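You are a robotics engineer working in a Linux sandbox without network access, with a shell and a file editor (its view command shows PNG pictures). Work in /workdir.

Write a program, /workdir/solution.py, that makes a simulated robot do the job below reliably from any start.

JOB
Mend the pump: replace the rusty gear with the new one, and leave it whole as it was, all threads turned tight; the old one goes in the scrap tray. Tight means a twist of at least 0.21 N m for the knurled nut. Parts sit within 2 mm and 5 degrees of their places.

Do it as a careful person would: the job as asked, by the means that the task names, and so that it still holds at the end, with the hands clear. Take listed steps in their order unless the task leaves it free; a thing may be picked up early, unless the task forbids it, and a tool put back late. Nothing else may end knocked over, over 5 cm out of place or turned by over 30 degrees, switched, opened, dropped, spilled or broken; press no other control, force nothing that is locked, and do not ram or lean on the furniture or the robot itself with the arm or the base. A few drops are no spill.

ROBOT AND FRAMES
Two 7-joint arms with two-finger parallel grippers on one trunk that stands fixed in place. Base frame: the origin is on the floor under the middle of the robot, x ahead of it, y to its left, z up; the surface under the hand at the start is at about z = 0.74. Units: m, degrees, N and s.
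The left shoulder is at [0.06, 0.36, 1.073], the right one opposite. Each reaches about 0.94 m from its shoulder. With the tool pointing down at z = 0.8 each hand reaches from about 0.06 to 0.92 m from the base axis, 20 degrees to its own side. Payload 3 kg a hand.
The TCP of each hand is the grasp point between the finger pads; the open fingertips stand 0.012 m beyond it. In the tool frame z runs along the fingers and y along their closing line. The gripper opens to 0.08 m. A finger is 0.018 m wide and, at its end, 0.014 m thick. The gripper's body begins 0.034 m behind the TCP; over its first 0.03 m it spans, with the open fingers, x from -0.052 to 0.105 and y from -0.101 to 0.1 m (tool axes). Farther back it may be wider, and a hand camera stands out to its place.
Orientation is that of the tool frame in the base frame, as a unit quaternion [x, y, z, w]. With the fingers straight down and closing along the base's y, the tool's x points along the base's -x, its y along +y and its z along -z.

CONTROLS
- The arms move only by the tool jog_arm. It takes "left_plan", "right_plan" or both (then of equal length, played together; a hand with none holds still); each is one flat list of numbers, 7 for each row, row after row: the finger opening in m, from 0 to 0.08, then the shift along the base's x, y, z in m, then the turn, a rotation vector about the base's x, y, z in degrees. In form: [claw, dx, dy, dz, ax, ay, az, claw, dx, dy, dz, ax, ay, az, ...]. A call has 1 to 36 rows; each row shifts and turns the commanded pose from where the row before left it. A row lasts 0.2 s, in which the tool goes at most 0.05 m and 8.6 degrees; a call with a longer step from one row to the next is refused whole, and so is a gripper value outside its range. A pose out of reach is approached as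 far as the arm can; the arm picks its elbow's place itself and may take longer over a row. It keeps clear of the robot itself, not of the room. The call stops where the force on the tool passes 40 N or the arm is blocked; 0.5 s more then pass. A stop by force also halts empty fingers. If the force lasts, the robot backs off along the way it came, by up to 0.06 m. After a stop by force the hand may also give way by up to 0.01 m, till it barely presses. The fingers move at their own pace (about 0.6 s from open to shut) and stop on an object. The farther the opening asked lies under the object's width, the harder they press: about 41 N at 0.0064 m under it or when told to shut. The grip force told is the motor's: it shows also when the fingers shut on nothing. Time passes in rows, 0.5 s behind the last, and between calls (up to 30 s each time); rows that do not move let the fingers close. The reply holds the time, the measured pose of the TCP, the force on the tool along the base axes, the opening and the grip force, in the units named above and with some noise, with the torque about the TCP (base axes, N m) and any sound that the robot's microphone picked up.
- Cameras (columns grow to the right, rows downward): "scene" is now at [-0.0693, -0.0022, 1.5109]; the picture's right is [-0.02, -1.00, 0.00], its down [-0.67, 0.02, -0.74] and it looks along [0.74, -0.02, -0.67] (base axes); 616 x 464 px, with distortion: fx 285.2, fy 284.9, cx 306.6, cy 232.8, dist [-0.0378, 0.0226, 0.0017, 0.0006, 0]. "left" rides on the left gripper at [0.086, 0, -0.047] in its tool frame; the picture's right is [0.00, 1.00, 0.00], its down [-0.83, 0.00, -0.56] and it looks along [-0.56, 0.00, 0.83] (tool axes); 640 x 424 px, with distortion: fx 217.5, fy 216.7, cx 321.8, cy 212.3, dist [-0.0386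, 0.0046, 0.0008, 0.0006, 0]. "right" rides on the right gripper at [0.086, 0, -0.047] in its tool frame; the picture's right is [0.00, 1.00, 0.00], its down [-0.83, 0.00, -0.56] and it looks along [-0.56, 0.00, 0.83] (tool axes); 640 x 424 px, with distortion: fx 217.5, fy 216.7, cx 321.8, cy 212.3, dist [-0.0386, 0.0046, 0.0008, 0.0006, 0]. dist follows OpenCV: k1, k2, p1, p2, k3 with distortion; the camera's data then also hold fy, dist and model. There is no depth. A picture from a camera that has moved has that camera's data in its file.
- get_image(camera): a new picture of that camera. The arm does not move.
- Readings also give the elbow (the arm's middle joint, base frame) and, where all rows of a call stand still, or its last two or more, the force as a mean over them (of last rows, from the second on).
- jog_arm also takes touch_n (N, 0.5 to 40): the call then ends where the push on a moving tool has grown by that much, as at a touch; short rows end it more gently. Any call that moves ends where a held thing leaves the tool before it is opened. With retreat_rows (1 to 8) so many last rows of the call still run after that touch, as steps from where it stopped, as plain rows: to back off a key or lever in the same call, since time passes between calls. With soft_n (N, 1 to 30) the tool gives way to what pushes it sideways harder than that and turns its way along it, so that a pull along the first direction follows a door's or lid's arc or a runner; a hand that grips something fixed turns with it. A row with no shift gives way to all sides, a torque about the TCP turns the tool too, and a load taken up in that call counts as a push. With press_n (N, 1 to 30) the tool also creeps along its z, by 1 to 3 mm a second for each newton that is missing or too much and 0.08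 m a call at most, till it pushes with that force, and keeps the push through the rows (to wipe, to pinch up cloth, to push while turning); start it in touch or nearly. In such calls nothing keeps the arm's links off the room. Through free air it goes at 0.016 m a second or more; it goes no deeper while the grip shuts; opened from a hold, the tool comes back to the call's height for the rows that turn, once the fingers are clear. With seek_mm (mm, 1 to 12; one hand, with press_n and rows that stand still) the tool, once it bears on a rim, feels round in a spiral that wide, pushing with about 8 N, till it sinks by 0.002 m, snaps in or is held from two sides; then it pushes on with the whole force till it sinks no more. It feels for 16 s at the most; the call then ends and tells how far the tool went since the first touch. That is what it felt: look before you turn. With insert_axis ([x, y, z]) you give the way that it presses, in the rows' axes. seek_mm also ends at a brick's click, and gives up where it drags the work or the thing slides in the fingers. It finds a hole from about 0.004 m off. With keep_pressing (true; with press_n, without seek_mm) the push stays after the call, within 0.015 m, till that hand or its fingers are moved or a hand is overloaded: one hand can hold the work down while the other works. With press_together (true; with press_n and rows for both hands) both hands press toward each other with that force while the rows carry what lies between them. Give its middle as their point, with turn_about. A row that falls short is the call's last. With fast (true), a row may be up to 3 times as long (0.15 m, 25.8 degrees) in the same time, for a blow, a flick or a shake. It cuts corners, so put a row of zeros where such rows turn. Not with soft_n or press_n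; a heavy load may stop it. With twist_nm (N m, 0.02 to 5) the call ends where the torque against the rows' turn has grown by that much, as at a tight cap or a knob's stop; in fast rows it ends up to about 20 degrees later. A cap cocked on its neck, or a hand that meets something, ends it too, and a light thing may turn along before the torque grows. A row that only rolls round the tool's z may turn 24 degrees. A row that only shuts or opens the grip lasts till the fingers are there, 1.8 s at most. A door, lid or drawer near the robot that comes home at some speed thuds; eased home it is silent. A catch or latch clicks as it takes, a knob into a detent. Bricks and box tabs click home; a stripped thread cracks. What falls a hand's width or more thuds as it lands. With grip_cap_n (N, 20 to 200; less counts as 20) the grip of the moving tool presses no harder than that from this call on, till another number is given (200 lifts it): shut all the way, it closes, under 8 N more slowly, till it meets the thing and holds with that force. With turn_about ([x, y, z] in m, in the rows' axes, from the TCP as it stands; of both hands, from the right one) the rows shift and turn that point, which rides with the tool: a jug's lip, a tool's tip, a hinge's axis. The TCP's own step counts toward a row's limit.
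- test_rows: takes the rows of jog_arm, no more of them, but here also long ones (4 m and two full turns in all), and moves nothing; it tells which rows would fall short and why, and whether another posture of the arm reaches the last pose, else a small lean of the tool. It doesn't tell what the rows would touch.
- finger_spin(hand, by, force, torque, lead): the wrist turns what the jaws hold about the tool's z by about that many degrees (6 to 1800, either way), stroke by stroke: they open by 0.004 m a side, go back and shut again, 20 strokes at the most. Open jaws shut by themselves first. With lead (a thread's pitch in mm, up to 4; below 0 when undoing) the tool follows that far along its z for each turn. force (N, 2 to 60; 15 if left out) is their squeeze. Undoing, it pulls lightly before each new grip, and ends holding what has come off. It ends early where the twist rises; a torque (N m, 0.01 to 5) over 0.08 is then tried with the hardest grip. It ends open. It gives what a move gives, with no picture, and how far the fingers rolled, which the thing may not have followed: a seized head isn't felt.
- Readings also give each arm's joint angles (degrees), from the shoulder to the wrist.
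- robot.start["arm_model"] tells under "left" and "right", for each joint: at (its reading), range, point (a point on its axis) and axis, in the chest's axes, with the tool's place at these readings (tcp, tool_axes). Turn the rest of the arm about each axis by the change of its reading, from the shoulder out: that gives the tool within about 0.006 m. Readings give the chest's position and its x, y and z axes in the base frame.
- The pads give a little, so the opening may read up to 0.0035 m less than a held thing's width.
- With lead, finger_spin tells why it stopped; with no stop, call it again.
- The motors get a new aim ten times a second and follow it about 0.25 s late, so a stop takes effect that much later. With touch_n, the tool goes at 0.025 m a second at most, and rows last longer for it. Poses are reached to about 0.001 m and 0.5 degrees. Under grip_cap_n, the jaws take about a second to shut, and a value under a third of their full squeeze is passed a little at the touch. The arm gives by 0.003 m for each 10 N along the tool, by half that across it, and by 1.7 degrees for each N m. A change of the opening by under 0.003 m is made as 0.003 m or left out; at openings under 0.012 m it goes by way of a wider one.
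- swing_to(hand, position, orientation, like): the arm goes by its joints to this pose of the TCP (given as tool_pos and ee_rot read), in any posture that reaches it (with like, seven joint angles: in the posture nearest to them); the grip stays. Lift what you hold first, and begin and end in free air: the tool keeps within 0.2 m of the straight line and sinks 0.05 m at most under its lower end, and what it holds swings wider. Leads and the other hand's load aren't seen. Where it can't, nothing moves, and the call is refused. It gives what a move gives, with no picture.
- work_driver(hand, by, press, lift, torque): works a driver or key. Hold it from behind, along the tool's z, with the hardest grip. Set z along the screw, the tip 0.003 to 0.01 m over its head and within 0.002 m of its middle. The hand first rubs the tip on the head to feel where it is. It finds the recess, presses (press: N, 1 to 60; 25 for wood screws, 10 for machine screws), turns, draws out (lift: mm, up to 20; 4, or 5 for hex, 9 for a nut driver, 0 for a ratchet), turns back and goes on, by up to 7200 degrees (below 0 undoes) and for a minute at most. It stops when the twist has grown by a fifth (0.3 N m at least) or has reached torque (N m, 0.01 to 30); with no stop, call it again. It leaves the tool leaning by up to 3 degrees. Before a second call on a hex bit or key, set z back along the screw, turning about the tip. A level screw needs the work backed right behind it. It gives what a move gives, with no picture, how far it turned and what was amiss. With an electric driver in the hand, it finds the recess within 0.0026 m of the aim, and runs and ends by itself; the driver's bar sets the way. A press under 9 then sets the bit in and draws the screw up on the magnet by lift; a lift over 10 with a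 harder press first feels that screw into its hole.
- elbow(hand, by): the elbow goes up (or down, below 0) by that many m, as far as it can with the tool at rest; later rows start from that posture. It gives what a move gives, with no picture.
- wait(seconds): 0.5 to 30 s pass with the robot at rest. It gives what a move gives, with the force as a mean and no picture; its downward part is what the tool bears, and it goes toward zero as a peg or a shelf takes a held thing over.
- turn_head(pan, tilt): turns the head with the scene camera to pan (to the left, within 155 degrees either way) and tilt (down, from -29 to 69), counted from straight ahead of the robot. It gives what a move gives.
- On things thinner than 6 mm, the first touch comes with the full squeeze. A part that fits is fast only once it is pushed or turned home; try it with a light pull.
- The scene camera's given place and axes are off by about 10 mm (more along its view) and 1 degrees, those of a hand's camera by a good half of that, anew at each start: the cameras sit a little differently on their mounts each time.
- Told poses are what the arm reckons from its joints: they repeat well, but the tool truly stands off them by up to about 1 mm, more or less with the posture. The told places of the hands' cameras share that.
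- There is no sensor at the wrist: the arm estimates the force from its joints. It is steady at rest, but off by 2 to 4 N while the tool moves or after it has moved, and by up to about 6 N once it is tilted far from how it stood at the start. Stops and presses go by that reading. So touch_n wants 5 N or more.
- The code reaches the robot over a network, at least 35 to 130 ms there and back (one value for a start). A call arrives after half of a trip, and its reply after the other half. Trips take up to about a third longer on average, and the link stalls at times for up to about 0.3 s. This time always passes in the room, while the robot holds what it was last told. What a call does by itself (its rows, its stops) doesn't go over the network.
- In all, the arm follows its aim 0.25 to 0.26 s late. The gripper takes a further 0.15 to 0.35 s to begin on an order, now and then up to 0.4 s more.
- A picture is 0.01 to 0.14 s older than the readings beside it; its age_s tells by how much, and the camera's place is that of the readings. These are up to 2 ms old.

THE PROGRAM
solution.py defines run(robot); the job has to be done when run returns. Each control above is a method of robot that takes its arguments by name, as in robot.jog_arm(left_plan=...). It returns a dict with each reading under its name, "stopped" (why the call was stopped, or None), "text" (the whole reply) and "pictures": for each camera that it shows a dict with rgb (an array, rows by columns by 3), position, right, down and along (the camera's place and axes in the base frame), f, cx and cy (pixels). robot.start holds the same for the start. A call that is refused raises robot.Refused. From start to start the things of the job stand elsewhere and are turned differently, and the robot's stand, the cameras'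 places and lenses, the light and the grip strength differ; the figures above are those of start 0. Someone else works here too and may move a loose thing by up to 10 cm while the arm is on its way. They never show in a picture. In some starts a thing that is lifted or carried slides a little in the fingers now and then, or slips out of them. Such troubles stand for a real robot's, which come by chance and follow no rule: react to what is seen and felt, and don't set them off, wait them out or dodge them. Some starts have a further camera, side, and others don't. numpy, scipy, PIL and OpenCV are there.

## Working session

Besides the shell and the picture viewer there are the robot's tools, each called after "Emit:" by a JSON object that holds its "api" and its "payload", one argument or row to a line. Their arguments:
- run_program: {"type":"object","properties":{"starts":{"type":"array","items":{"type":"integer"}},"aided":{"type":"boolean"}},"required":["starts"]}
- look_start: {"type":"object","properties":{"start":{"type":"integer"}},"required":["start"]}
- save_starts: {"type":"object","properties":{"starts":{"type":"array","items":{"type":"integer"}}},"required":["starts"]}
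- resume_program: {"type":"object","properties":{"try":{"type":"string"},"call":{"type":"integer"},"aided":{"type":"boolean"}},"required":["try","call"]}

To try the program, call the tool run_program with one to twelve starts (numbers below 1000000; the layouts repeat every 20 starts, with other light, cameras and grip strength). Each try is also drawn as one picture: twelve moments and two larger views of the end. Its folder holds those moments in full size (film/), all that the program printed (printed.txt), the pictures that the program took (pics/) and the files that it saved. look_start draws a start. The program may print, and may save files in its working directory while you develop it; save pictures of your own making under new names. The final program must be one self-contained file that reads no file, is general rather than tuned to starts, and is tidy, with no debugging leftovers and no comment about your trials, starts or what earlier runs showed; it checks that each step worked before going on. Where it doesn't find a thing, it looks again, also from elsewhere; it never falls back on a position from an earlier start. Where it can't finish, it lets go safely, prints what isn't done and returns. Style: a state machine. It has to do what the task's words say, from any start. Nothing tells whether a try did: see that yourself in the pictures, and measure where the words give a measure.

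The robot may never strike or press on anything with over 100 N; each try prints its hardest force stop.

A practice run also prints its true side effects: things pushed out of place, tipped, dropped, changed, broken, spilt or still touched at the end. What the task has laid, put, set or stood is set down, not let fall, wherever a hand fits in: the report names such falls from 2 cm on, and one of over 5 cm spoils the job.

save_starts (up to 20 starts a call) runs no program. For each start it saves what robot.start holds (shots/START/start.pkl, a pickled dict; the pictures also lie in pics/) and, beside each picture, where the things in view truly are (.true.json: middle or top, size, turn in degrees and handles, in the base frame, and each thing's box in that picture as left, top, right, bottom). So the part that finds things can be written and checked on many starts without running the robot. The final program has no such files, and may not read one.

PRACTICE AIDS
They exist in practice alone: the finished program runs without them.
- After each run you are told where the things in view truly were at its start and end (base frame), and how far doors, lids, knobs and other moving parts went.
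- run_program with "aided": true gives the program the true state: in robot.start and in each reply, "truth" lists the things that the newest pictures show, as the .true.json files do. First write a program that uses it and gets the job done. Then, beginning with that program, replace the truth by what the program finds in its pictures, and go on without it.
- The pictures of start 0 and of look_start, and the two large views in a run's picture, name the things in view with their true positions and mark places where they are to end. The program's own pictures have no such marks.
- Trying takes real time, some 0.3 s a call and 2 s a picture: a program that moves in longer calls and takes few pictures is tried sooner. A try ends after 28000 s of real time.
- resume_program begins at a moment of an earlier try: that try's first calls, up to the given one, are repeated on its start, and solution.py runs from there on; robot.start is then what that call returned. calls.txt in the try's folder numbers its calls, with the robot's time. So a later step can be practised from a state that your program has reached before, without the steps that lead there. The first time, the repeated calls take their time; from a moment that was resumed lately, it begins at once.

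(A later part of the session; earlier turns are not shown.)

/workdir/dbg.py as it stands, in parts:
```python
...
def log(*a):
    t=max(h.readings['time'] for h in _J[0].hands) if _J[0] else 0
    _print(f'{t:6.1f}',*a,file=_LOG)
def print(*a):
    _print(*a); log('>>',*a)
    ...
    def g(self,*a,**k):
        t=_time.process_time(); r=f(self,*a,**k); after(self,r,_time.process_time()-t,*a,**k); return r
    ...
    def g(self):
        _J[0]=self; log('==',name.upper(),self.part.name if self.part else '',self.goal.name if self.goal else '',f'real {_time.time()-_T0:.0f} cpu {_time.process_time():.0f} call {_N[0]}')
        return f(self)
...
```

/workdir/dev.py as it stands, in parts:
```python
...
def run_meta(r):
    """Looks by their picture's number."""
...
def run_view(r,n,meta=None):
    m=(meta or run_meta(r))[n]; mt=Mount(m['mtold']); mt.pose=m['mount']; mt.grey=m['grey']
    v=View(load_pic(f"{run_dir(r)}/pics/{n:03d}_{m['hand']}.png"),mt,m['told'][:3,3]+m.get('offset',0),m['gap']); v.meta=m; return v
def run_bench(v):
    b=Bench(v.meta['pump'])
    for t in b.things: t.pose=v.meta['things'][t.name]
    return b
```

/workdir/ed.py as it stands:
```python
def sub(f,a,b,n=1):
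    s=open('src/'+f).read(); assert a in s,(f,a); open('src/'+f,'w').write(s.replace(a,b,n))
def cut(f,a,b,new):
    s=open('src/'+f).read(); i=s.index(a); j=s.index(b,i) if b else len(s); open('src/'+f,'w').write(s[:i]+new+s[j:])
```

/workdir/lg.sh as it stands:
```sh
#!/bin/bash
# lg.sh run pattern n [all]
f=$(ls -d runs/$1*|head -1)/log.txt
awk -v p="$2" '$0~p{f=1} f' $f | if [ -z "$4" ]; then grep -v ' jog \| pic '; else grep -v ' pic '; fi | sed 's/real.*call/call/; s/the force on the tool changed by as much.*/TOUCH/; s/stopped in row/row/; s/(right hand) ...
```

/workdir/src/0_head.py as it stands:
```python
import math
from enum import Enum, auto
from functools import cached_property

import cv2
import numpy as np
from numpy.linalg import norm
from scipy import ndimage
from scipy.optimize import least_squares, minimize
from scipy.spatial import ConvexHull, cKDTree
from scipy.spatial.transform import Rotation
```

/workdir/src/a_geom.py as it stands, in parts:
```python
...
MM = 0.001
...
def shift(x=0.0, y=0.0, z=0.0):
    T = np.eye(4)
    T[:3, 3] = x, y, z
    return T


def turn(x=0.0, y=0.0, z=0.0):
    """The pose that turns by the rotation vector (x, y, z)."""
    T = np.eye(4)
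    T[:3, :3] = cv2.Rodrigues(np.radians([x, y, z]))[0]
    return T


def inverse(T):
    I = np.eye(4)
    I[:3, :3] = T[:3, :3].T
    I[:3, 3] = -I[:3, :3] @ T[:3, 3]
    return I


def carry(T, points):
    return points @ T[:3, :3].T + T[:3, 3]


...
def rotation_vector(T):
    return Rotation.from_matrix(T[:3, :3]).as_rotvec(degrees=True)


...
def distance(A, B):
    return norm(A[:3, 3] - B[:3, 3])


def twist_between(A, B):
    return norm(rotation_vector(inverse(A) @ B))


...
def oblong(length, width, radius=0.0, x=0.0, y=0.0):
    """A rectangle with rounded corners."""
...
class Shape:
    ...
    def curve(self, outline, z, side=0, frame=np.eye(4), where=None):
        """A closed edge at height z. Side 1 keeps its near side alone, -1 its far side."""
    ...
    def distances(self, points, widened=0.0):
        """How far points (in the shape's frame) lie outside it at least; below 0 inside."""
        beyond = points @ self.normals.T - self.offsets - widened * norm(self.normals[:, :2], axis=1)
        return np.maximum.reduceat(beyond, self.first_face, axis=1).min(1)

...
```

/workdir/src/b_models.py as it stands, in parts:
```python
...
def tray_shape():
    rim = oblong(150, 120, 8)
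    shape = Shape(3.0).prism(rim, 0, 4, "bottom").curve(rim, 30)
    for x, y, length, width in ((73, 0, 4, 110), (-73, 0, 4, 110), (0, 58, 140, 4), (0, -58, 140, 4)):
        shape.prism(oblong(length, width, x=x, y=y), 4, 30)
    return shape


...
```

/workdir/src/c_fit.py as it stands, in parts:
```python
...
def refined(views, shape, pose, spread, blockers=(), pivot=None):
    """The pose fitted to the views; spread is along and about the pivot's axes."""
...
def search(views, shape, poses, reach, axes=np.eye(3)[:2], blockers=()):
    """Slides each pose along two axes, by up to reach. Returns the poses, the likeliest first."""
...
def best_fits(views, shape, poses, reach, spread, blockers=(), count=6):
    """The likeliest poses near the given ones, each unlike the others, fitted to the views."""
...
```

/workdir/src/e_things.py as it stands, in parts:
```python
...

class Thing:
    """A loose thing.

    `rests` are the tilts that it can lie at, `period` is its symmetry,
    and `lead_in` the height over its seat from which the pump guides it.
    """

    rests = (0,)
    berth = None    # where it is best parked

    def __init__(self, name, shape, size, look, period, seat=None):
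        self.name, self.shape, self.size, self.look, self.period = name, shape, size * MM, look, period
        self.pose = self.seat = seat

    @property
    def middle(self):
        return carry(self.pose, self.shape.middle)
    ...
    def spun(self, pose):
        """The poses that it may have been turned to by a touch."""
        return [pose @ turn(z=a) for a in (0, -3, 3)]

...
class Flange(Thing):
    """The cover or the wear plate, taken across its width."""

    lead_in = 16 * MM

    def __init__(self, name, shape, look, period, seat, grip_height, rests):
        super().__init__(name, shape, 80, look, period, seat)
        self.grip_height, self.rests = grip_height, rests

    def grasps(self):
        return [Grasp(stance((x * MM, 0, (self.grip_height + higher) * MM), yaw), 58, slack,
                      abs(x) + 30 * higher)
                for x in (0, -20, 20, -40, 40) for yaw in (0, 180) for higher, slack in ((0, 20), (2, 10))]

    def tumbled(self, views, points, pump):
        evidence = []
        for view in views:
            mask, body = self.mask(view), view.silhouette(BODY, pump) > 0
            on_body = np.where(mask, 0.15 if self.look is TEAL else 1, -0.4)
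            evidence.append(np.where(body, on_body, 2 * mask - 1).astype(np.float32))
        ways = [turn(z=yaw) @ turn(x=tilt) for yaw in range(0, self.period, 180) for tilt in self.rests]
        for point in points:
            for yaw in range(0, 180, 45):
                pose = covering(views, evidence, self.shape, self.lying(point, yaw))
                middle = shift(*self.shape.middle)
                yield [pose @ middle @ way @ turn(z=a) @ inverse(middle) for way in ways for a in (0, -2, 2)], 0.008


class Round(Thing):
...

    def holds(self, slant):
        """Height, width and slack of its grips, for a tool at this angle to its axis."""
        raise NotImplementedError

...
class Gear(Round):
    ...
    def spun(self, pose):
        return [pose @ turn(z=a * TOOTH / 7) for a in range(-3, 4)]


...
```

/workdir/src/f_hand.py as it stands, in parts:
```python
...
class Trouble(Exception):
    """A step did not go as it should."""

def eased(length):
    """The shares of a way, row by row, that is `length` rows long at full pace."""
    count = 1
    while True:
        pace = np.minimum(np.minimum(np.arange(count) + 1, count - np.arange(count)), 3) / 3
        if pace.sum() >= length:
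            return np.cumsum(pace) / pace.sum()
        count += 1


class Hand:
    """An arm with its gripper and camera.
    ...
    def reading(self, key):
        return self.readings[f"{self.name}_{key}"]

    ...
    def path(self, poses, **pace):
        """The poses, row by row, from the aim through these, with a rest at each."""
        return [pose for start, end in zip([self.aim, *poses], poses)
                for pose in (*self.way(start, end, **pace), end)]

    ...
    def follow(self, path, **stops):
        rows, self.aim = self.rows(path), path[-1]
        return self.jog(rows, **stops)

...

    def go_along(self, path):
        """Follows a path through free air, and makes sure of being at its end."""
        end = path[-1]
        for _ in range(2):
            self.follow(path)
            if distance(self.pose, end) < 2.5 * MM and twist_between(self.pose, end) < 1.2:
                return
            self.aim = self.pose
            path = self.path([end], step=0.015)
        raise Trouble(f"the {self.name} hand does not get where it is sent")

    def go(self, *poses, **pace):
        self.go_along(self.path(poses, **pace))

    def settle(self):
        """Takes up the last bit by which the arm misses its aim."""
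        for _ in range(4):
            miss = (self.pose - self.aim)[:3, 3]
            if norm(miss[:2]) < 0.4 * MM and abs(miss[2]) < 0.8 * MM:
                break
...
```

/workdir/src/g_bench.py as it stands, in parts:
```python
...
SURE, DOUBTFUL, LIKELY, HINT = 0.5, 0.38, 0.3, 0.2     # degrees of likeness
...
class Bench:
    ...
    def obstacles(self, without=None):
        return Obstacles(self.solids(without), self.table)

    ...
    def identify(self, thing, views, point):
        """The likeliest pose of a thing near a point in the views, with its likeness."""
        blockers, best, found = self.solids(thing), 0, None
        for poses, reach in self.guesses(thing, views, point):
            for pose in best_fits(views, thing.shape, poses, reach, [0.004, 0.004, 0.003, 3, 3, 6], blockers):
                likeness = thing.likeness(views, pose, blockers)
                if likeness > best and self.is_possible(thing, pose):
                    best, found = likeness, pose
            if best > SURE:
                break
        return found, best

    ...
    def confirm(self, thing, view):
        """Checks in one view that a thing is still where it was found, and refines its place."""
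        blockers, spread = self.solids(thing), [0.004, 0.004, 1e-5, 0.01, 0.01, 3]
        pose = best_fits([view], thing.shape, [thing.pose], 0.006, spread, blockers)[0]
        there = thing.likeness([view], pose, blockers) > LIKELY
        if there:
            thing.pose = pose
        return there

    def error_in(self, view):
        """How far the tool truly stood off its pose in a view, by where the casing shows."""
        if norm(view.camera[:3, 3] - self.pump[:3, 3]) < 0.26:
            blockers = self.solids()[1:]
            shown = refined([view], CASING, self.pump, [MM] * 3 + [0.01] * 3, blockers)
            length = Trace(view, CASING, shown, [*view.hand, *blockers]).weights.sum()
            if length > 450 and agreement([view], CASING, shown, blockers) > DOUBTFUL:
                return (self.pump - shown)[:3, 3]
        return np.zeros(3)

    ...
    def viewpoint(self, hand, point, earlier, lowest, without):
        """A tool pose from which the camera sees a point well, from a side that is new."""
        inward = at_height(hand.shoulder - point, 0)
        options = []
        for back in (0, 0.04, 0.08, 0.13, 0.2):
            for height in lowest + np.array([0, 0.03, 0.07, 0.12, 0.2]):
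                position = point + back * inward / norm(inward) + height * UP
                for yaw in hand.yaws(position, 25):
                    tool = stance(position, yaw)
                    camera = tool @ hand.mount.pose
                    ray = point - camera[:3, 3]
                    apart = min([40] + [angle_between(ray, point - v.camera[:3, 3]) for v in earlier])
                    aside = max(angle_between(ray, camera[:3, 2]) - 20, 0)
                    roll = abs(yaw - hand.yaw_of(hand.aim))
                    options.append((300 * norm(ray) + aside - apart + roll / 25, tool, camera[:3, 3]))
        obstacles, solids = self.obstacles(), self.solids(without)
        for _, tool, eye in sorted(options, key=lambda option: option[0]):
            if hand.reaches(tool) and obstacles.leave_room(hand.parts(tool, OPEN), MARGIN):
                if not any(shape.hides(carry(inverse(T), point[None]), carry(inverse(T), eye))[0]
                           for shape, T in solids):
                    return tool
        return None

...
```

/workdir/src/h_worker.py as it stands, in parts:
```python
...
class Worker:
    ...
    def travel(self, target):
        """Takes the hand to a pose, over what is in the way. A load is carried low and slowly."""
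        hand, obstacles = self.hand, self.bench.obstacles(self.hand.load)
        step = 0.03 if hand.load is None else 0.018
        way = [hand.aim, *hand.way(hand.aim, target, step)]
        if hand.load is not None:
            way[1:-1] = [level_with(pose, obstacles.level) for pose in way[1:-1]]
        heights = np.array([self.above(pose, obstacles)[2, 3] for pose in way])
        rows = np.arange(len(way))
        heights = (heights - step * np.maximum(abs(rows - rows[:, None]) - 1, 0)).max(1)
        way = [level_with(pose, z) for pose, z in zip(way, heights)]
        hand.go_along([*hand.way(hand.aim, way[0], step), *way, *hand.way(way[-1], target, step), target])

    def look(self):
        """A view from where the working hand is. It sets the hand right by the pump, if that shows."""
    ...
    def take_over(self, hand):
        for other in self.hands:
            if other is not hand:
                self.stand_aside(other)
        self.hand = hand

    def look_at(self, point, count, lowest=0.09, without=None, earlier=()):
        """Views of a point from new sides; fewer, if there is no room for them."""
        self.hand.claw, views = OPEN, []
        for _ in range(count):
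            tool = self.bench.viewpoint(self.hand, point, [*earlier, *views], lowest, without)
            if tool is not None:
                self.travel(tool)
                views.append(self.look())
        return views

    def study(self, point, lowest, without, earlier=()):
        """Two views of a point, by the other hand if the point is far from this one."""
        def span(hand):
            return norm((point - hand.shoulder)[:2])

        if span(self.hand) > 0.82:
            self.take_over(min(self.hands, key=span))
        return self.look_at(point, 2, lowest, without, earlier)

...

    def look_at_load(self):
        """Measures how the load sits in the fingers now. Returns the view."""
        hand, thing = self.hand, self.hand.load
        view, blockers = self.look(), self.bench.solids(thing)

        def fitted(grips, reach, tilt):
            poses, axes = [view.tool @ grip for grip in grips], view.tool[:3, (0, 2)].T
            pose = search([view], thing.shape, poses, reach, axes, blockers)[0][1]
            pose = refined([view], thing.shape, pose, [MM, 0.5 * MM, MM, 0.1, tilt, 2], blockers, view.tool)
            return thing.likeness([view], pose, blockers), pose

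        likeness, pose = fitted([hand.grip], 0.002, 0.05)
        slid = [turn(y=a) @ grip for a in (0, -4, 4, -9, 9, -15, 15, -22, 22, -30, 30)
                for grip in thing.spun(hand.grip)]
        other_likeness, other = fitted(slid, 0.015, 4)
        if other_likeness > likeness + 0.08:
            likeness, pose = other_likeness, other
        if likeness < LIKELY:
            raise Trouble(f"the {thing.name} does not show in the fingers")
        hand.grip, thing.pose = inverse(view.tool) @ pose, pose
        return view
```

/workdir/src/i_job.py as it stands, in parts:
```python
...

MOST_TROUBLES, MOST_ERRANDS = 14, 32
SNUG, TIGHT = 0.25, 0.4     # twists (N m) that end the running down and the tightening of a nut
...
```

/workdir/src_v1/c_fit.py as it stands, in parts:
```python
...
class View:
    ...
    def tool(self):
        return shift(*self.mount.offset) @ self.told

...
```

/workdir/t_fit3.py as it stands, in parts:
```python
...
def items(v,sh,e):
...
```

View /tmp/v.png

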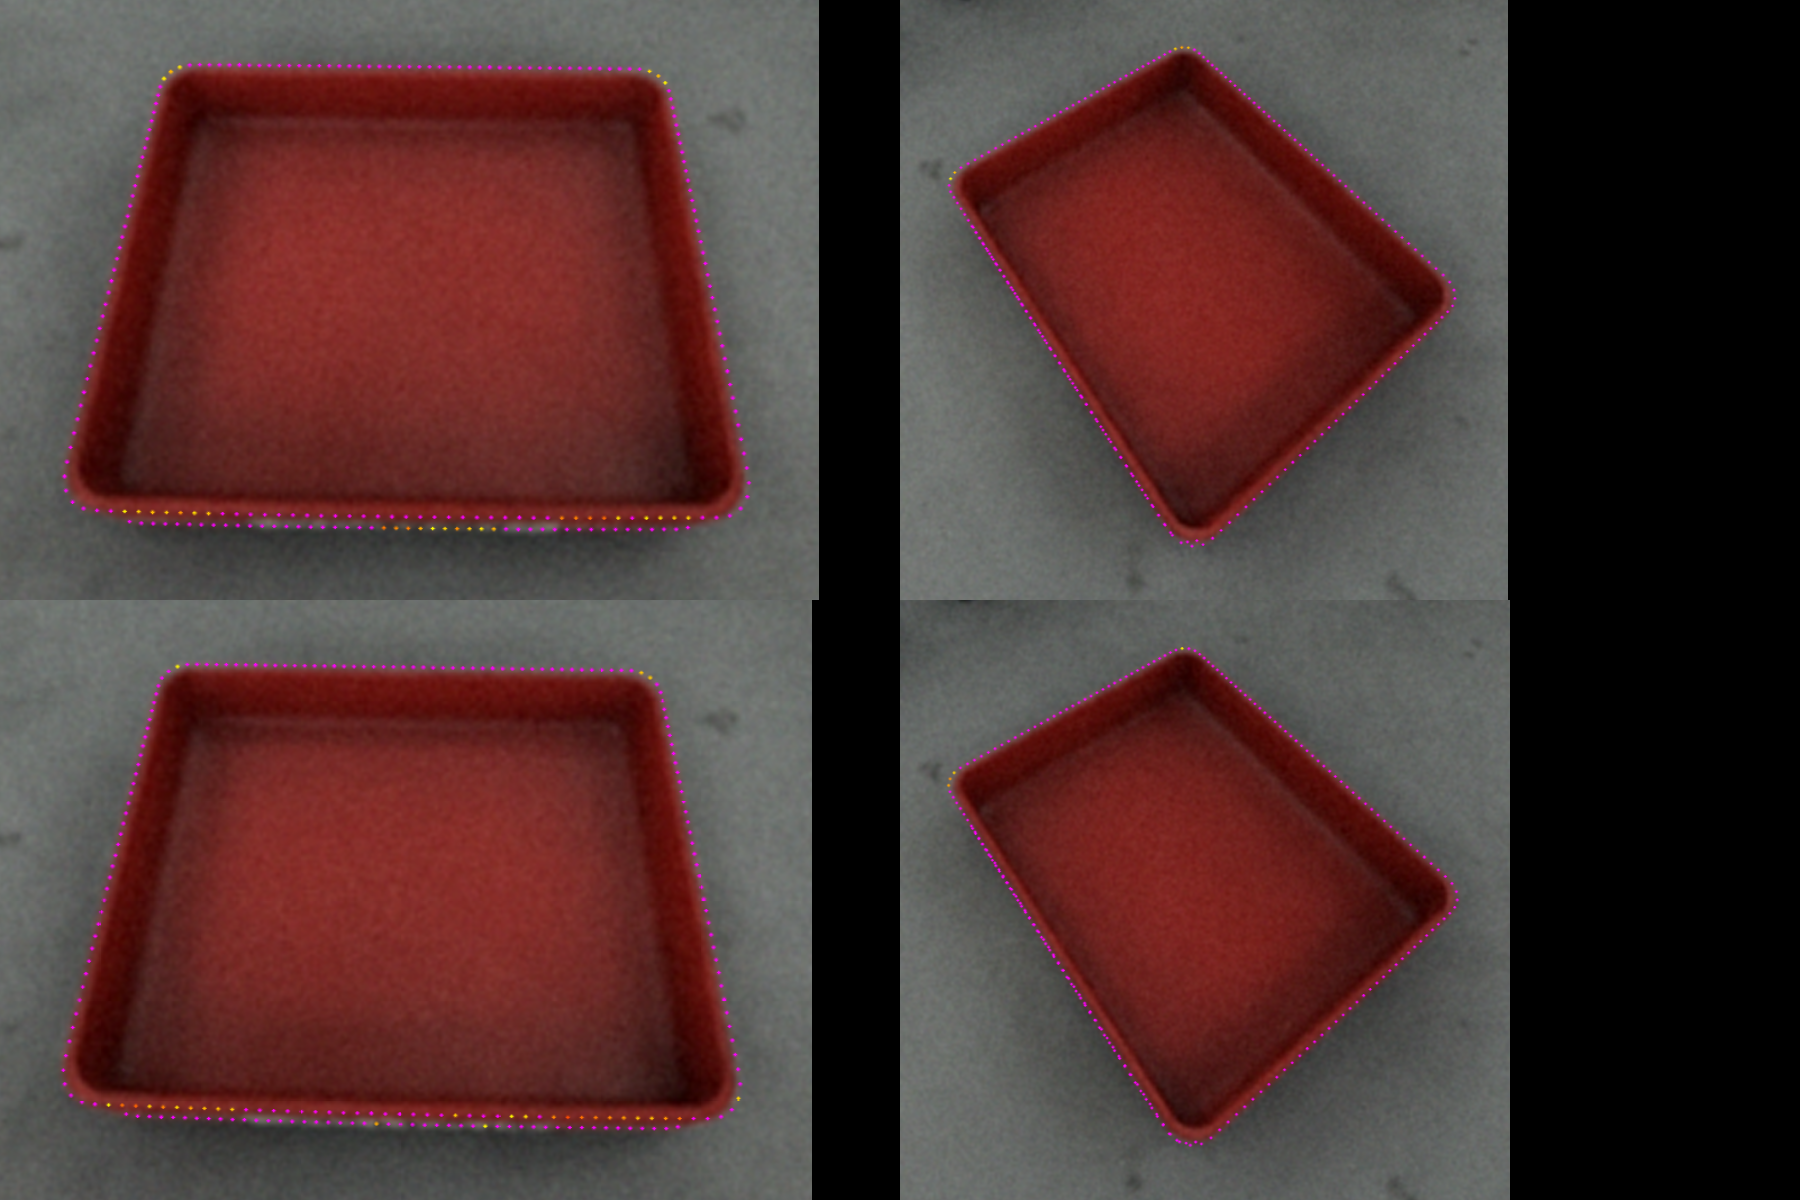

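```bash
cd /workdir && python3 - <<'E'
from ed import *
sub('b_models.py','rim = oblong(150, 120, 8)','rim = oblong(149.5, 119.5, 9)')
sub('b_models.py','.curve(rim, 30)','.curve(rim, 29)')
sub('e_things.py','''    rests = (0,)
    berth''','''    rests, spread = (0,), ON_A_LEVEL
    berth''')
sub('e_things.py','''

class Thing:
''','''
# How far a fit may move a thing along and about the axes.
ON_A_LEVEL, ANY_WAY = (0.004, 0.004, 1e-5, 0.01, 0.01, 4), (0.004, 0.004, 0.003, 3, 3, 6)


class Thing:
''')
sub('e_things.py','''    lead_in = 16 * MM

''','''    spread, lead_in = ANY_WAY, 16 * MM

''')
sub('e_things.py','''    def holds(self, slant):
        """Height''','''    spread = ANY_WAY

    def holds(self, slant):
        """Height''')
sub('g_bench.py','poses, reach, [0.004, 0.004, 0.003, 3, 3, 6], blockers)','poses, reach, thing.spread, blockers)')
sub('g_bench.py','''        blockers, spread = self.solids(thing), [0.004, 0.004, 1e-5, 0.01, 0.01, 3]
        pose = best_fits([view], thing.shape, [thing.pose], 0.006, spread, blockers)[0]''','''        blockers = self.solids(thing)
        pose = best_fits([view], thing.shape, [thing.pose], 0.006, ON_A_LEVEL, blockers)[0]''')
sub('g_bench.py','''        obstacles, solids = self.obstacles(), self.solids(without)
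''','''        obstacles = self.obstacles()
        solids = [(shape, T) for shape, T in self.solids(without)
                  if shape.distances(carry(inverse(T), point[None]))[0] > 0]
''')
# load
cut('h_worker.py','    def look_at_load',None,'''    def look_at_load(self):
        """Measures how the load sits in the fingers now. Returns the view."""
        hand, thing = self.hand, self.hand.load
        view = self.look()
        pose, likeness = self.bench.in_fingers(thing, view, hand.grip)
        if likeness < LIKELY:
            raise Trouble(f"the {thing.name} does not show in the fingers")
        hand.grip, thing.pose = inverse(view.tool) @ pose, pose
        return view
''')
sub('g_bench.py','''    def error_in(self, view):''','''    def in_fingers(self, thing, view, grip):
        """The pose of a held thing in a view, and its likeness. It may have slid or swung."""
        blockers, axes = self.solids(thing), view.tool[:3, (0, 2)].T

        def fitted(grips, reach, spread):
            found = search([view], thing.shape, [view.tool @ grip for grip in grips], reach, axes, blockers)
            poses = [refined([view], thing.shape, pose, spread, blockers, view.tool) for _, pose in found[:4]]
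            return max(((pose, thing.likeness([view], pose, blockers)) for pose in poses), key=lambda item: item[1])

        same = fitted([grip], 0.002, (MM, 0.5 * MM, MM, 0.1, 0.05, 2))
        slides, loose = [shift(x * MM, 0, z * MM) for x in (0, -5, 5) for z in (0, -3, 3, 6, 9)], (0.003, MM, 0.003, 0.1, 4, 2)
        other = fitted([slide @ spun for slide in slides for spun in thing.spun(grip)], 0.004, loose)
        if max(same[1], other[1]) < SURE:
            swung = [slide @ turn(y=a) @ grip for slide in slides for a in (-30, -22, -15, -9, -4, 4, 9, 15, 22, 30)]
            other = max(other, fitted(swung, 0.004, loose), key=lambda item: item[1])
        return other if other[1] > same[1] + 0.08 else same

    def error_in(self, view):''')
E
cat > t_load.py <<'E'
from dev import *
np.set_printoptions(precision=1,suppress=True,linewidth=190)
for pat in sys.argv[1:]:
  for d in sorted(glob.glob(f'runs/{pat}*')):
    r=os.path.basename(d); M=run_meta(r)
    for n,m in M.items():
        if not m['load']: continue
        v=run_view(r,n,M); b=run_bench(v); th=[t for t in b.things if t.name==m['load']][0]
        t=time.time(); p,l=b.in_fingers(th,v,m['grip']); g=inverse(v.tool)@p
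        print(r,n,th.name,round(l,2),(g-m['grip'])[:3,3]*1e3,rotation_vector(g@inverse(m['grip'])),round(time.time()-t,1))
E
python3 t_load.py 018_start2 015_start4 014
```

```text
018_start2 118 shaft-side nut 0.63 [ 0.  -0.1 -1.1] [ 0. -0. -0.] 0.2
018_start2 122 shaft-side nut 0.49 [-0.2 -0.   0.1] [ 0.  -0.  -0.2] 0.6
018_start2 200 far nut 0.67 [ 0.1 -0.1 -0.2] [-0.  -0.  -0.2] 0.2
018_start2 203 far nut 0.61 [-0.4 -0.1  0.2] [-0.  -0.  -0.2] 0.2
018_start2 225 cover 0.63 [ 0.1 -0.   5.4] [ 0.  -0.8  0.1] 0.3
018_start2 228 cover 0.64 [0.1 0.1 5.4] [-0.  -0.9 -0. ] 0.3
018_start2 255 wear plate 0.67 [-0.2 -0.1  4.6] [-0.  -0.2  0.1] 0.3
018_start2 258 wear plate 0.68 [-0.2 -0.1  4.6] [-0.  -0.2  0.1] 0.3
015_start4 110 shaft-side nut 0.79 [ 0.3 -0.   0.1] [ 0.  -0.  -0.1] 0.2
015_start4 113 shaft-side nut 0.61 [-0.5 -0.1  0.3] [ 0. -0.  0.] 0.2
015_start4 195 far nut 0.79 [ 0.1 -0.1  0.2] [ 0.  -0.  -0.1] 0.2
015_start4 198 far nut 0.65 [-0.7 -0.2  0.4] [ 0.  -0.   0.1] 0.2
015_start4 221 cover 0.66 [-0.   0.1 -0.5] [-0.  -0.   0.3] 0.3
015_start4 224 cover 0.54 [ 0.   0.1 -0.1] [-0. -0. -0.] 0.3
015_start4 247 wear plate 0.71 [-0.2  0.  -0.1] [-0.  -0.   0.5] 0.3
015_start4 250 wear plate 0.72 [ 0.1  0.1 -0. ] [-0.  -0.  -0.1] 0.3
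015_start4 276 rusty gear 0.5 [ 0.7 -0.  -0.8] [-0.  -0.   0.6] 0.7
015_start4 279 rusty gear 0.45 [ 0.4  0.1 -0.3] [-0.  -0.  -0.2] 1.7
015_start4 304 new gear 0.52 [0.3 0.1 0.1] [ 0.   0.  -0.1] 0.9
015_start4 312 new gear 0.41 [ 0.5  0.1 -0.5] [-0.   0.   0.1] 1.8
015_start4 320 new gear 0.63 [ 0.7 -0.  -0.6] [-0.  -0.  -0.2] 0.8
015_start4 342 wear plate 0.82 [-1.   0.1  0.4] [-0.  -1.5  0.2] 0.3
015_start4 347 wear plate 0.84 [-0.6 -0.1  0.1] [-0.  -0.   0.6] 0.3
015_start4 373 cover 0.59 [-0.3  0.1  0.1] [ 0.  -0.   0.2] 0.4
015_start4 380 cover 0.64 [-0.1  0.1  0. ] [-0.  -0.  -0.1] 0.4
015_start4 403 far nut 0.74 [ 0.7 -0.  -0.8] [-0. -0. -0.] 0.2
015_start4 407 far nut 0.74 [ 0.3 -0.  -0.1] [ 0.   0.  -0.1] 0.2
015_start4 485 shaft-side nut 0.73 [ 0.6 -0.1 -0.8] [-0.  -0.  -0.2] 0.2
015_start4 491 shaft-side nut 0.76 [0.3 0.1 1.3] [0. 0. 0.] 0.2
015_start4 569 shaft-side nut 0.71 [-0.9  0.1 -0.8] [ 0.  -0.  -0.1] 0.2
015_start4 576 shaft-side nut 0.73 [-0.1 -0.1  0.9] [ 0.  0. -0.] 0.2Traceback (most recent call last):
  File "/workdir/t_load.py", line 7, in <module>
    if not m['load']: continue
           ~^^^^^^^^
KeyError: 'load'
```

```bash
cd /workdir && grep ' jog l' runs/018_start3/log.txt | awk '{print $1,$5,$7,$NF}' | tail -42 | head -32 | tr '\n' ';'; echo; for s in 0 1 2 3 7 13; do grep -o 'elb [0-9.]*' runs/018_start$s/log.txt | sort | head -1; done; python3 - <<'E'
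import pickle
s=pickle.load(open('/workdir/shots/3/start.pkl','rb')); print(s['arm_model']['left']['range'], s['left_joint angles'], s['right_joint angles'])
E
```

```text
743.6 (749.5,279.9,920.3) -128.9 1.25;751.0 (485.7,-208.6,919.9) -200.7 1.21;758.0 (510.5,-241.3,920.4) -21.0 1.22;765.4 (390.4,558.4,1060.6) -0.0 1.39;848.6 (750.9,277.6,919.9) 0.0 1.28;849.5 (749.6,280.4,920.0) -0.5 1.29;855.0 (749.7,280.6,920.2) -128.6 1.27;862.6 (485.7,-208.0,919.9) -200.9 1.24;869.5 (510.7,-240.6,919.5) -21.3 1.23;876.9 (390.3,558.7,1060.1) -0.6 1.38;960.4 (750.2,278.7,919.5) -0.5 1.29;965.9 (750.4,278.7,919.4) -129.0 1.28;973.5 (486.2,-207.7,919.5) -200.4 1.25;980.4 (510.9,-240.0,919.3) -21.0 1.23;987.9 (390.5,558.7,1060.0) -0.1 1.37;1071.4 (751.3,278.7,919.2) -0.1 1.28;1076.9 (751.2,278.9,919.7) -128.3 1.28;1084.5 (484.8,-207.4,919.5) -201.0 1.27;1091.4 (509.5,-240.0,919.3) -21.3 1.23;1099.0 (389.6,559.0,1059.6) -0.3 1.34;1183.4 (749.4,279.1,919.2) -0.3 1.26;1188.9 (749.4,278.7,919.0) -128.5 1.28;1196.6 (485.6,-207.8,919.2) -201.1 1.27;1203.6 (510.4,-239.9,918.7) -21.3 1.22;1211.1 (390.2,559.3,1059.6) -0.5 1.3;1295.7 (750.8,279.1,919.0) -0.5 1.24;1301.2 (750.1,279.3,918.5) -129.1 1.2;1308.0 (557.5,-77.8,920.3) -181.6 1.11;1308.8 (557.5,-77.8,920.5) -181.6 1.11;1311.7 (557.5,-77.8,920.5) -181.6 1.11;1312.7 (554.3,-80.9,920.7) -182.1 1.13;1315.9 (554.3,-81.0,921.5) -182.1 1.13;
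elb 1.12
elb 1.12
elb 1.14
elb 1.11
elb 1.1
elb 1.11
[[-164.0, 164.0], [-99.0, 99.0], [-164.0, 164.0], [6.0, 174.0], [-164.0, 164.0], [-33.0, 179.0], [-209.0, 119.0]] [8.7, -12.1, 7.4, 139.4, 1.9, 52.5, 14.8] [5.5, -22.0, 4.8, 134.6, 1.9, 67.3, 9.2]
```

```bash
cd /workdir && python3 - <<'E'
from ed import *
sub('f_hand.py','''def eased(length):''','''class OutOfReach(Trouble):
    """The arm did not get to where it was sent."""


def eased(length):''')
cut('f_hand.py','    def go_along(self, path):','    def go(self','''    def go_along(self, path):
        """Follows a path through free air, and makes sure of being at its end."""
        end = path[-1]
        for _ in range(2):
            self.follow(path)
            if distance(self.pose, end) < 2.5 * MM and twist_between(self.pose, end) < 1.2:
                return
            self.aim = self.pose
            if distance(self.pose, end) > 0.015:
                break
            path = self.path([end], step=0.015)
        raise OutOfReach(f"the {self.name} hand does not get where it is sent")

    def keep_elbow_up(self):
        if self.reading("elbow")[2] < self.shoulder[2] + 0.13:
            self.readings = self.robot.elbow(hand=self.name, by=0.15)
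            self.aim = self.pose

''')
sub('h_worker.py','''        step = 0.03 if hand.load is None else 0.018
''','''        step = 0.03 if hand.load is None else 0.018
        hand.keep_elbow_up()
''')
sub('h_worker.py','''            if tool is not None:
                self.travel(tool)
                views.append''','''            if tool is not None:
                with suppress(OutOfReach):
                    self.travel(tool)
                views.append''')
sub('0_head.py','import math\n','import math\nfrom contextlib import suppress\n')
sub('h_worker.py','''        if span(self.hand) > 0.82:
            self.take_over(min(self.hands, key=span))''','''        nearer = min(self.hands, key=span)
        if span(self.hand) > min(0.82, span(nearer) + 0.25):
            self.take_over(nearer)''')
E
cat >> dbg.py <<'E'
_keu=Hand.keep_elbow_up
def _k(h):
    z=h.reading('elbow')[2]; p=h.pose; _keu(h)
    if z!=h.reading('elbow')[2]: log('  elbow',h.name,z,h.reading('elbow')[2],(h.pose-p)[:3,3]*1e3)
Hand.keep_elbow_up=_k
E
sed -i 's/^MOST_TROUBLES, MOST_ERRANDS = 14, 32/MOST_TROUBLES, MOST_ERRANDS = 14, 32/' src/i_job.py; echo "MOST_TROUBLES=6" >> dbg.py; ./build.sh dbg
```

```text
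2101 lines
```

Emit:
{"api": "run_program", "payload": {
  "starts": [0,1,2,13],
  "aided": true
}}

```text
start 0: the program ran to its end; ended at 1307 s after 499 calls; force stops 0; side effects: gp scrap was pushed out of place; picture: runs/019_start0/film.png
truly, at the start (base frame, m): drive gear middle [0.73, 0.019, 0.798], turned -90.0 degrees; new gear middle [0.75, -0.345, 0.767], turned -123.0 degrees; wear plate middle [0.73, 0.0, 0.798], turned -90.0 degrees; pump cover middle [0.73, 0.0, 0.813], turned -90.0 degrees; knurled nut middle [0.73, 0.058, 0.832], turned -90.0 degrees; knurled nut middle [0.73, -0.058, 0.832], turned -90.0 degrees; scrap top [0.78, 0.3, 0.744], turned -90.0 degrees; gear block middle [0.79, -0.24, 0.752], turned -90.0 degrees; scrap tray middle [0.78, 0.3, 0.755], turned -90.0 degrees
truly, at the end (base frame, m): drive gear middle [0.73, 0.019, 0.799], turned -90.0 degrees; new gear middle [0.75, -0.345, 0.767], turned -123.0 degrees; wear plate middle [0.581, 0.091, 0.744], turned -120.0 degrees; pump cover middle [0.582, -0.088, 0.751], turned -90.0 degrees; knurled nut middle [0.582, -0.304, 0.756], turned -49.0 degrees; knurled nut middle [0.582, -0.232, 0.756], turned -5.0 degrees; rusty gear middle [0.719, 0.285, 0.766], turned -111.0 degrees; scrap top [0.704, 0.298, 0.744], turned -90.0 degrees
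The right hand takes the shaft-side nut to the table.
The right hand takes the far nut to the table.
The right hand takes the cover to the table.
The right hand takes the wear plate to the table.
The left hand takes the rusty gear to the tray.
Trouble in CARRY: the tray is no longer where it was
Trouble in CARRY: the rusty gear cannot be put in the table as it is held
Trouble in LOCATE: the rusty gear is not to be found
Trouble in CHOOSE: the tray is not to be found
Trouble in CHOOSE: the tray is not to be found
Trouble in CHOOSE: the tray is not to be found
Not done: not in place, or not tight: rusty gear, new gear, wear plate, cover, far nut, shaft-side nut

start 1: the program ran to its end; ended at 3507 s after 849 calls; force stops 1, the hardest at 40 N; side effects: none; picture: runs/019_start1/film.png
truly, at the start (base frame, m): drive gear middle [0.63, -0.081, 0.798], turned -90.0 degrees; new gear middle [0.666, -0.258, 0.762], turned 86.0 degrees; wear plate middle [0.63, -0.1, 0.798], turned -90.0 degrees; pump cover middle [0.63, -0.1, 0.813], turned -90.0 degrees; knurled nut middle [0.63, -0.042, 0.832], turned -90.0 degrees; knurled nut middle [0.63, -0.158, 0.832], turned -90.0 degrees; scrap top [0.68, 0.2, 0.744], turned -90.0 degrees; scrap tray middle [0.68, 0.2, 0.755], turned -90.0 degrees; gear block middle [0.739, -0.279, 0.752], turned -98.0 degrees
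truly, at the end (base frame, m): drive gear middle [0.63, -0.081, 0.799], turned -93.0 degrees; new gear middle [0.63, -0.119, 0.787], turned 51.0 degrees; wear plate middle [0.63, -0.1, 0.798], turned -90.0 degrees; pump cover middle [0.63, -0.1, 0.813], turned -90.0 degrees; knurled nut middle [0.63, -0.042, 0.832], turned -111.0 degrees; knurled nut middle [0.63, -0.158, 0.832], turned -155.0 degrees; rusty gear middle [0.681, 0.173, 0.771], turned -75.0 degrees; scrap top [0.68, 0.2, 0.744], turned -90.0 degrees
The right hand takes the shaft-side nut to the table.
The right hand takes the far nut to the table.
Trouble in LOWER: the right hand stopped in row 11 (right hand): the force on the tool passed its limit at 40 N (the readings are from after the stop); the commanded pose is now the measured one
The right hand takes the cover to the table.
The right hand takes the wear plate to the table.
The right hand takes the rusty gear to the tray.
Trouble in LOCATE: the new gear is not to be found
Trouble in LOCATE: the new gear is not to be found
Trouble in LOCATE: the new gear is not to be found
The right hand takes the new gear to the table.
The right hand takes the new gear to its seat.
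Trouble in LOWER: the new gear does not show in the fingers
Trouble in LOWER: the new gear does not show in the fingers
The right hand takes the new gear to its seat.
The right hand takes the wear plate to its seat.
The right hand takes the cover to its seat.
The cover stops 33.5 mm above its place.
The right hand takes the far nut to its seat.
The right hand takes the shaft-side nut to its seat.
Done: the new gear is in, the pump is whole and tight, the rusty gear is in the tray.

start 2: the program ran to its end; ended at 1146 s after 518 calls; force stops 0; side effects: none; picture: runs/019_start2/film.png
truly, at the start (base frame, m): drive gear middle [0.63, -0.081, 0.798], turned -90.0 degrees; new gear middle [0.57, -0.302, 0.767], turned 82.0 degrees; wear plate middle [0.63, -0.1, 0.798], turned -90.0 degrees; pump cover middle [0.63, -0.1, 0.813], turned -90.0 degrees; knurled nut middle [0.63, -0.042, 0.832], turned -90.0 degrees; knurled nut middle [0.63, -0.158, 0.832], turned -90.0 degrees; scrap top [0.68, 0.2, 0.744], turned -90.0 degrees; scrap tray middle [0.68, 0.2, 0.755], turned -90.0 degrees; gear block middle [0.69, -0.34, 0.752], turned -90.0 degrees; gear pump leaflet middle [0.914, -0.156, 0.873], turned -102.0 degrees
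truly, at the end (base frame, m): drive gear middle [0.63, -0.081, 0.799], turned -90.0 degrees; new gear middle [0.63, -0.119, 0.787], turned 77.0 degrees; wear plate middle [0.63, -0.1, 0.798], turned -90.0 degrees; pump cover middle [0.63, -0.1, 0.813], turned -90.0 degrees; knurled nut middle [0.63, -0.042, 0.832], turned 84.0 degrees; knurled nut middle [0.63, -0.158, 0.832], turned 106.0 degrees; rusty gear middle [0.682, 0.173, 0.771], turned -151.0 degrees; scrap top [0.68, 0.2, 0.744], turned -90.0 degrees
The right hand takes the shaft-side nut to the table.
The right hand takes the far nut to the table.
The right hand takes the cover to the table.
The right hand takes the wear plate to the table.
The right hand takes the rusty gear to the tray.
The right hand takes the new gear to its seat.
The new gear stops 19.9 mm above its place.
The right hand takes the wear plate to its seat.
The wear plate stops 41.7 mm above its place.
The wear plate stops 42.0 mm above its place.
The right hand takes the cover to its seat.
The right hand takes the far nut to its seat.
The right hand takes the shaft-side nut to its seat.
Done: the new gear is in, the pump is whole and tight, the rusty gear is in the tray.

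start 13: the program ran to its end; ended at 1305 s after 389 calls; force stops 0; side effects: none; picture: runs/019_start13/film.png
truly, at the start (base frame, m): drive gear middle [0.68, 0.019, 0.798], turned -90.0 degrees; new gear middle [0.798, 0.093, 0.767], turned -139.0 degrees; wear plate middle [0.68, 0.0, 0.798], turned -90.0 degrees; pump cover middle [0.68, 0.0, 0.813], turned -90.0 degrees; knurled nut middle [0.68, 0.058, 0.832], turned -90.0 degrees; knurled nut middle [0.68, -0.058, 0.832], turned -90.0 degrees; scrap top [0.73, 0.3, 0.744], turned -90.0 degrees; gear block middle [0.74, -0.24, 0.752], turned -90.0 degrees; scrap tray middle [0.73, 0.3, 0.755], turned -90.0 degrees
truly, at the end (base frame, m): drive gear middle [0.68, 0.019, 0.799], turned -91.0 degrees; wear plate middle [0.68, 0.0, 0.798], turned -90.0 degrees; pump cover middle [0.68, 0.0, 0.813], turned -90.0 degrees; knurled nut middle [0.484, -0.233, 0.756], turned 55.0 degrees; knurled nut middle [0.532, -0.185, 0.756], turned -34.0 degrees; rusty gear middle [0.731, 0.302, 0.771], turned -105.0 degrees; scrap top [0.73, 0.3, 0.744], turned -90.0 degrees
The left hand takes the shaft-side nut to the table.
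The left hand takes the far nut to the table.
The left hand takes the cover to the table.
The left hand takes the wear plate to the table.
The left hand takes the rusty gear to the tray.
The left hand takes the new gear to its seat.
The left hand takes the wear plate to its seat.
The left hand takes the cover to its seat.
Trouble in PLAN: no hand can take the cover as it lies
Trouble in PLAN: no hand can take the cover as it lies
Trouble in PLAN: no hand can take the cover as it lies
Trouble in PLAN: no hand can take the cover as it lies
Trouble in PLAN: no hand can take the cover as it lies
Trouble in PLAN: no hand can take the cover as it lies
Not done: not in place, or not tight: cover, far nut, shaft-side nut
```

```bash
cd /workdir; ./lg.sh 019_start0 'PLAN rusty' 62 a; grep 'identify tray' runs/019_start0/log.txt | cut -c1-230 | head -8
```

```text
 492.1 == PLAN rusty gear TRAY call 226
 501.1 jog r 34 (389.5,-560.6,1060.4) yaw 0.2 lean [ 0. -0.] gap 78.4 F [-0.8 1. -1.4] err [-0.4 -0.5 0.4] elb 1.39 
 501.1 can_pass left True (730.5,-20.6,807.9) yaw -45.0 lean [ 0. -0.] (780.1,299.8,792.6) yaw -60.0 lean [-0.2 -0. ]
 501.1 >> The left hand takes the rusty gear to the tray.
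 501.1 == GRASP rusty gear TRAY call 228
 508.5 jog l 30 (730.0,-21.0,865.5) yaw -44.9 lean [0.1 0.1] gap 30.0 F [ 0.6 -0.6 0.7] err [-0.5 -0.4 0.5] elb 1.17 
 508.5 anchor [-0.2 0.1 0.1]
 508.5 confirm rusty gear True (730.2,-20.3,759.1) tilt 0.2 yaw -90.7 0.71@0 | truth-est [-0.4 0.6 0.5] tilt 0 yaw -91.0
 509.7 jog l 2 (729.8,-20.8,865.9) yaw -44.9 lean [0.1 0.1] gap 30.0 F [ 0.5 -0.6 0.7] err [-0.5 -0.3 0.7] elb 1.17 
 513.9 jog l 18 {'touch_n': 8} (730.0,-20.7,809.0) yaw -44.9 lean [0.3 0. ] gap 30.0 F [-1. -1. 1.4] err [-0.3 -0.2 1.1] elb 1.14 
 514.9 jog l 2 (730.0,-20.7,809.0) yaw -44.9 lean [0.1 0.1] gap 30.0 F [-1.1 -0.9 1.4] err [-0.3 -0.2 1.1] elb 1.14 
 515.7 jog l 1 (729.8,-20.6,807.9) yaw -44.9 lean [0.1 0.1] gap 30.0 F [-1.9 -1. 0.4] err [-0.5 -0.1 -0. ] elb 1.14 
 516.5 jog l 1 (729.9,-20.6,808.0) yaw -44.9 lean [0.1 0.1] gap 30.0 F [-1.9 -1. 0.3] err [-0.4 -0.1 0.1] elb 1.14 
 518.1 jog l 2 (730.7,-20.7,808.5) yaw -44.9 lean [0.1 0.1] gap 13.6 F [0.3 0.5 0.8] err [ 0.4 -0.2 0.6] elb 1.13 
 518.1 == LIFT rusty gear TRAY call 236
 521.3 jog l 13 (730.7,-21.0,887.3) yaw -44.9 lean [0.3 0. ] gap 13.6 F [-0.3 -0.1 -2.6] err [ 0.4 -0.5 0.6] elb 1.17 
 521.3 == CARRY rusty gear TRAY call 237
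 522.7 elbow left 1.1742 1.1898 [0. 0. 0.2]
 528.7 jog l 25 (779.6,299.9,807.6) yaw -29.7 lean [-0.3 0.1] gap 13.6 F [ 0.7 -0.7 -1.2] err [-0.7 0.4 -0.1] elb 1.21 
 528.7 load rusty gear grip change [ 0.3 -0.1 -0.1] [ 0. -0. 0.2] (778.8,300.0,758.2) tilt 0.3 yaw -75.9 0.51@0 0.48@0 0.43@2 | truth-est [-0.1 0. 0.4] tilt 1 yaw -76.0 target-miss [-1.1 0.3 14.5]
 528.7 confirm tray False (780.1,299.5,739.7) tilt 0.0 yaw -93.3 0.05@0 | truth-est [-0.1 0.5 0.3] tilt 0 yaw -90.0
 528.7 >> Trouble in CARRY: the tray is no longer where it was
 528.7 == RECOVER rusty gear TRAY call 240
 528.7 == LIFT rusty gear TABLE call 240
 530.5 jog l 2 (779.6,299.8,807.6) yaw -29.7 lean [-0.3 0.1] gap 13.6 F [ 0.7 -0.7 -1.2] err [ 0. -0.1 0. ] elb 1.21 
 530.5 == CARRY rusty gear TABLE call 241
 530.5 >> Trouble in CARRY: the rusty gear cannot be put in the table as it is held
 530.5 == RECOVER rusty gear TABLE call 241
 530.5 == PUT_DOWN rusty gear TABLE call 241
 533.8 jog l 13 (655.9,294.9,807.4) yaw -29.7 lean [-0.3 0.1] gap 13.6 F [ 1.5 -0.2 -2.4] err [ 0.7 -0. -0.2] elb 1.29 
 535.3 jog l 26 {'touch_n': 6} (655.9,295.7,804.1) yaw -29.7 lean [-0.3 0.1] gap 13.6 F [ 0.4 -0.8 -0.6] err [0. 0. 0.] elb 1.29 STOP row 4 (left hand): TOUCH
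 535.3 == RELEASE rusty gear TABLE call 243
 536.5 jog l 1 (656.0,295.8,804.1) yaw -29.7 lean [-0.3 0.1] gap 29.5 F [ 0.4 -0.8 1.4] err [0.1 0.1 0. ] elb 1.29 
 537.5 jog l 2 (655.9,295.8,804.0) yaw -29.7 lean [-0.3 0.1] gap 29.5 F [ 0.4 -0.9 1.4] err [ 0. 0.1 -0.1] elb 1.29 
 537.5 == LOCATE rusty gear TABLE call 245
 543.0 jog l 24 (616.4,299.2,861.9) yaw -154.0 lean [-0.1 -0. ] gap 79.9 F [ 1.9 -1.6 1.3] err [ 0.9 -0.8 -0.3] elb 1.33 
 546.5 jog l 14 (615.7,298.6,861.8) yaw -205.0 lean [0. 0.1] gap 79.9 F [ 2.3 -0.4 2.1] err [ 0.2 -1.4 -0.4] elb 1.32 
 546.5 identify rusty gear 0.02 near [655.3 295.8 782.1] (621.1,307.5,766.6) tilt 105.6 yaw 137.1 0.02@106 0.01@69 0.00@92 26.0s | truth-est [ 71.6 -22.4 6.9] tilt 129 yaw -111.0 
 546.5 leads rusty gear [718.6 283. ] 0.2s
 575.4 jog l 9 (679.2,286.8,847.4) yaw -205.5 lean [0. 0.1] gap 79.9 F [-0.2 -0.1 2.1] err [ 0.3 -0.8 0.2] elb 1.27 
 579.6 jog l 17 (679.4,286.5,847.1) yaw -129.1 lean [-0.4 -0.3] gap 79.9 F [-0.5 -1.3 0.7] err [ 0.5 -1.1 -0.1] elb 1.29 
 579.6 identify rusty gear 0.17 near [718.6 283. 767.1] (742.8,291.0,753.6) tilt 66.0 yaw -135.4 0.17@66 0.17@129 0.16@135 26.8s | truth-est [0.3 1.2 1.5] tilt 129 yaw -111.0 
 579.6 leads rusty gear [718.6 283. ] [670.6 579. ] [614.6 579. ] 0.1s
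 611.3 jog l 20 (580.9,-114.9,919.6) yaw -190.0 lean [-0.1 0.1] gap 79.9 F [ 1.1 1.2 -0.1] err [-0.1 -0.8 -0.2] elb 1.25 
 618.3 jog l 31 (611.5,-142.7,919.5) yaw -10.3 lean [0.1 0.1] gap 79.9 F [-1.7 -1.1 1.4] err [ 0.9 -1.7 -0.3] elb 1.24 
 618.3 leads rusty gear [1166.6 -485. ] [1186.6 -417. ] [1094.6 -445. ] [1106.6 -389. ] [1134.6 259. ] 0.2s
 625.4 jog l 31 (389.8,558.5,1059.4) yaw 0.0 lean [ 0. -0.] gap 79.9 F [ 0.3 -3.2 2.3] err [-0.1 -1.4 -0.6] elb 1.39 
 631.4 jog r 27 (811.4,-152.4,919.8) yaw -93.2 lean [0. 0.2] gap 78.4 F [-1.3 2.4 -1.7] err [-0.7 -0.7 0. ] elb 1.19 
 631.4 anchor [-0.3 -0.1 -0.1]
 641.6 jog r 39 (811.6,-153.0,919.1) yaw 137.2 lean [-0.2 0.2] gap 78.4 F [-1.4 1.7 -1.5] err [-0.5 -1.3 -0.6] elb 1.17 
 641.6 leads rusty gear [870.6 551. ] [958.6 547. ] [810.6 543. ] [1182.6 -497. ] [1210.6 -421. ] [1154.6 -373. ] 0.2s
 643.2 elbow right 1.168 1.183 [-0.1 0.5 0.5]
 647.5 jog r 18 (580.9,112.5,919.1) yaw 189.6 lean [ 0.1 -0.1] gap 78.4 F [1.1 1.8 0.1] err [-0.1 0.4 -0.6] elb 1.26 
 654.4 jog r 31 (611.2,139.9,919.3) yaw 10.4 lean [0.1 0.1] gap 78.4 F [-1.7 2.6 0.2] err [ 0.6 0.9 -0.4] elb 1.24 
 654.4 leads rusty gear [718.6 283. ] [1182.6 -457. ] [1106.6 -401. ] [1118.6 -357. ] [838.6 591. ] 0.2s
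 661.5 jog r 31 (389.7,-560.0,1060.1) yaw 0.1 lean [-0.2 -0. ] gap 78.4 F [-1. 1.1 -0.8] err [-0.2 0.1 0.1] elb 1.38 
 668.0 jog l 29 (812.8,148.7,919.9) yaw -163.4 lean [-0.2 0.1] gap 79.9 F [-0.2 -0.7 0.6] err [ 0.7 -1.1 0.1] elb 1.19 
 674.5 jog l 24 (812.7,150.6,920.0) yaw -34.9 lean [-0. -0.1] gap 79.9 F [ 0.8 -1.9 0.3] err [0.6 0.8 0.2] elb 1.19 
 674.5 leads rusty gear [718.6 287. ] 0.2s
 681.0 jog l 27 (390.8,560.9,1059.7) yaw 0.2 lean [-0.2 0.3] gap 79.9 F [-0.5 -1. 1.2] err [ 0.9 1. -0.3] elb 1.37 
 685.0 jog r 17 (611.4,-380.4,918.6) yaw -8.6 lean [-0.1 0.1] gap 78.4 F [-0.8 0.8 1.2] err [ 0.8 0.6 -1.1] elb 1.36 
 690.6 jog r 24 (611.1,-380.5,918.8) yaw 119.7 lean [ 0. -0.2] gap 78.4 F [-1.2 1. -0.5] err [ 0.5 0.5 -0.9] elb 1.36 
  55.0   identify tray 0.35 near [782.6 287.  754.7] (780.1,299.5,739.7) tilt 0.0 yaw -93.3 0.35@0 0.34@0 0.33@0 2.8s  | truth-est [-0.1  0.5  0.3] tilt 0 yaw -90.0 
 794.0   identify tray 0.10 near [698.6 251.  754.7] (707.0,269.0,739.7) tilt 0.0 yaw 90.0 0.10@0 0.04@0 0.01@0 1.4s  | truth-est [-3.  29.   0.3] tilt 0 yaw -90.0 
 804.5   identify tray 0.02 near [726.6 359.  754.7] (721.3,335.7,739.7) tilt 0.0 yaw -179.4 0.02@0 0.01@0 0.01@0 1.2s  | truth-est [-17.3 -37.7   0.3] tilt 0 yaw -90.0 
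 813.7   identify tray 0.20 near [706.6 335.  754.7] (701.9,316.4,739.7) tilt 0.0 yaw 89.3 0.20@0 0.05@0 0.04@0 1.5s  | truth-est [  2.1 -18.4   0.3] tilt 0 yaw -90.0 
 825.9   identify tray 0.24 near [701.9 316.4 754.7] (701.7,297.9,739.7) tilt 0.0 yaw 89.3 0.24@0 0.03@0 0.00@0 2.3s  | truth-est [2.3 0.1 0.3] tilt 0 yaw -90.0 
 835.5   identify tray 0.04 near [694.6 223.  754.7] (707.5,248.5,739.7) tilt 0.0 yaw -93.8 0.04@0 0.03@0 0.02@0 1.3s  | truth-est [-3.5 49.5  0.3] tilt 0 yaw -90.0 
 860.9   identify tray 0.04 near [730.6 331.  754.7] (724.4,305.2,739.7) tilt 0.0 yaw 174.5 0.04@0 0.03@0 0.02@0 1.5s  | truth-est [-20.4  -7.2   0.3] tilt 0 yaw -90.0 
 872.9   identify tray 0.05 near [670.6 255.  754.7] (646.1,301.4,739.7) tilt 0.0 yaw -135.8 0.05@0 0.02@0 0.02@0 1.3s  | truth-est [57.9 -3.4  0.3] tilt 0 yaw -90.0 
```

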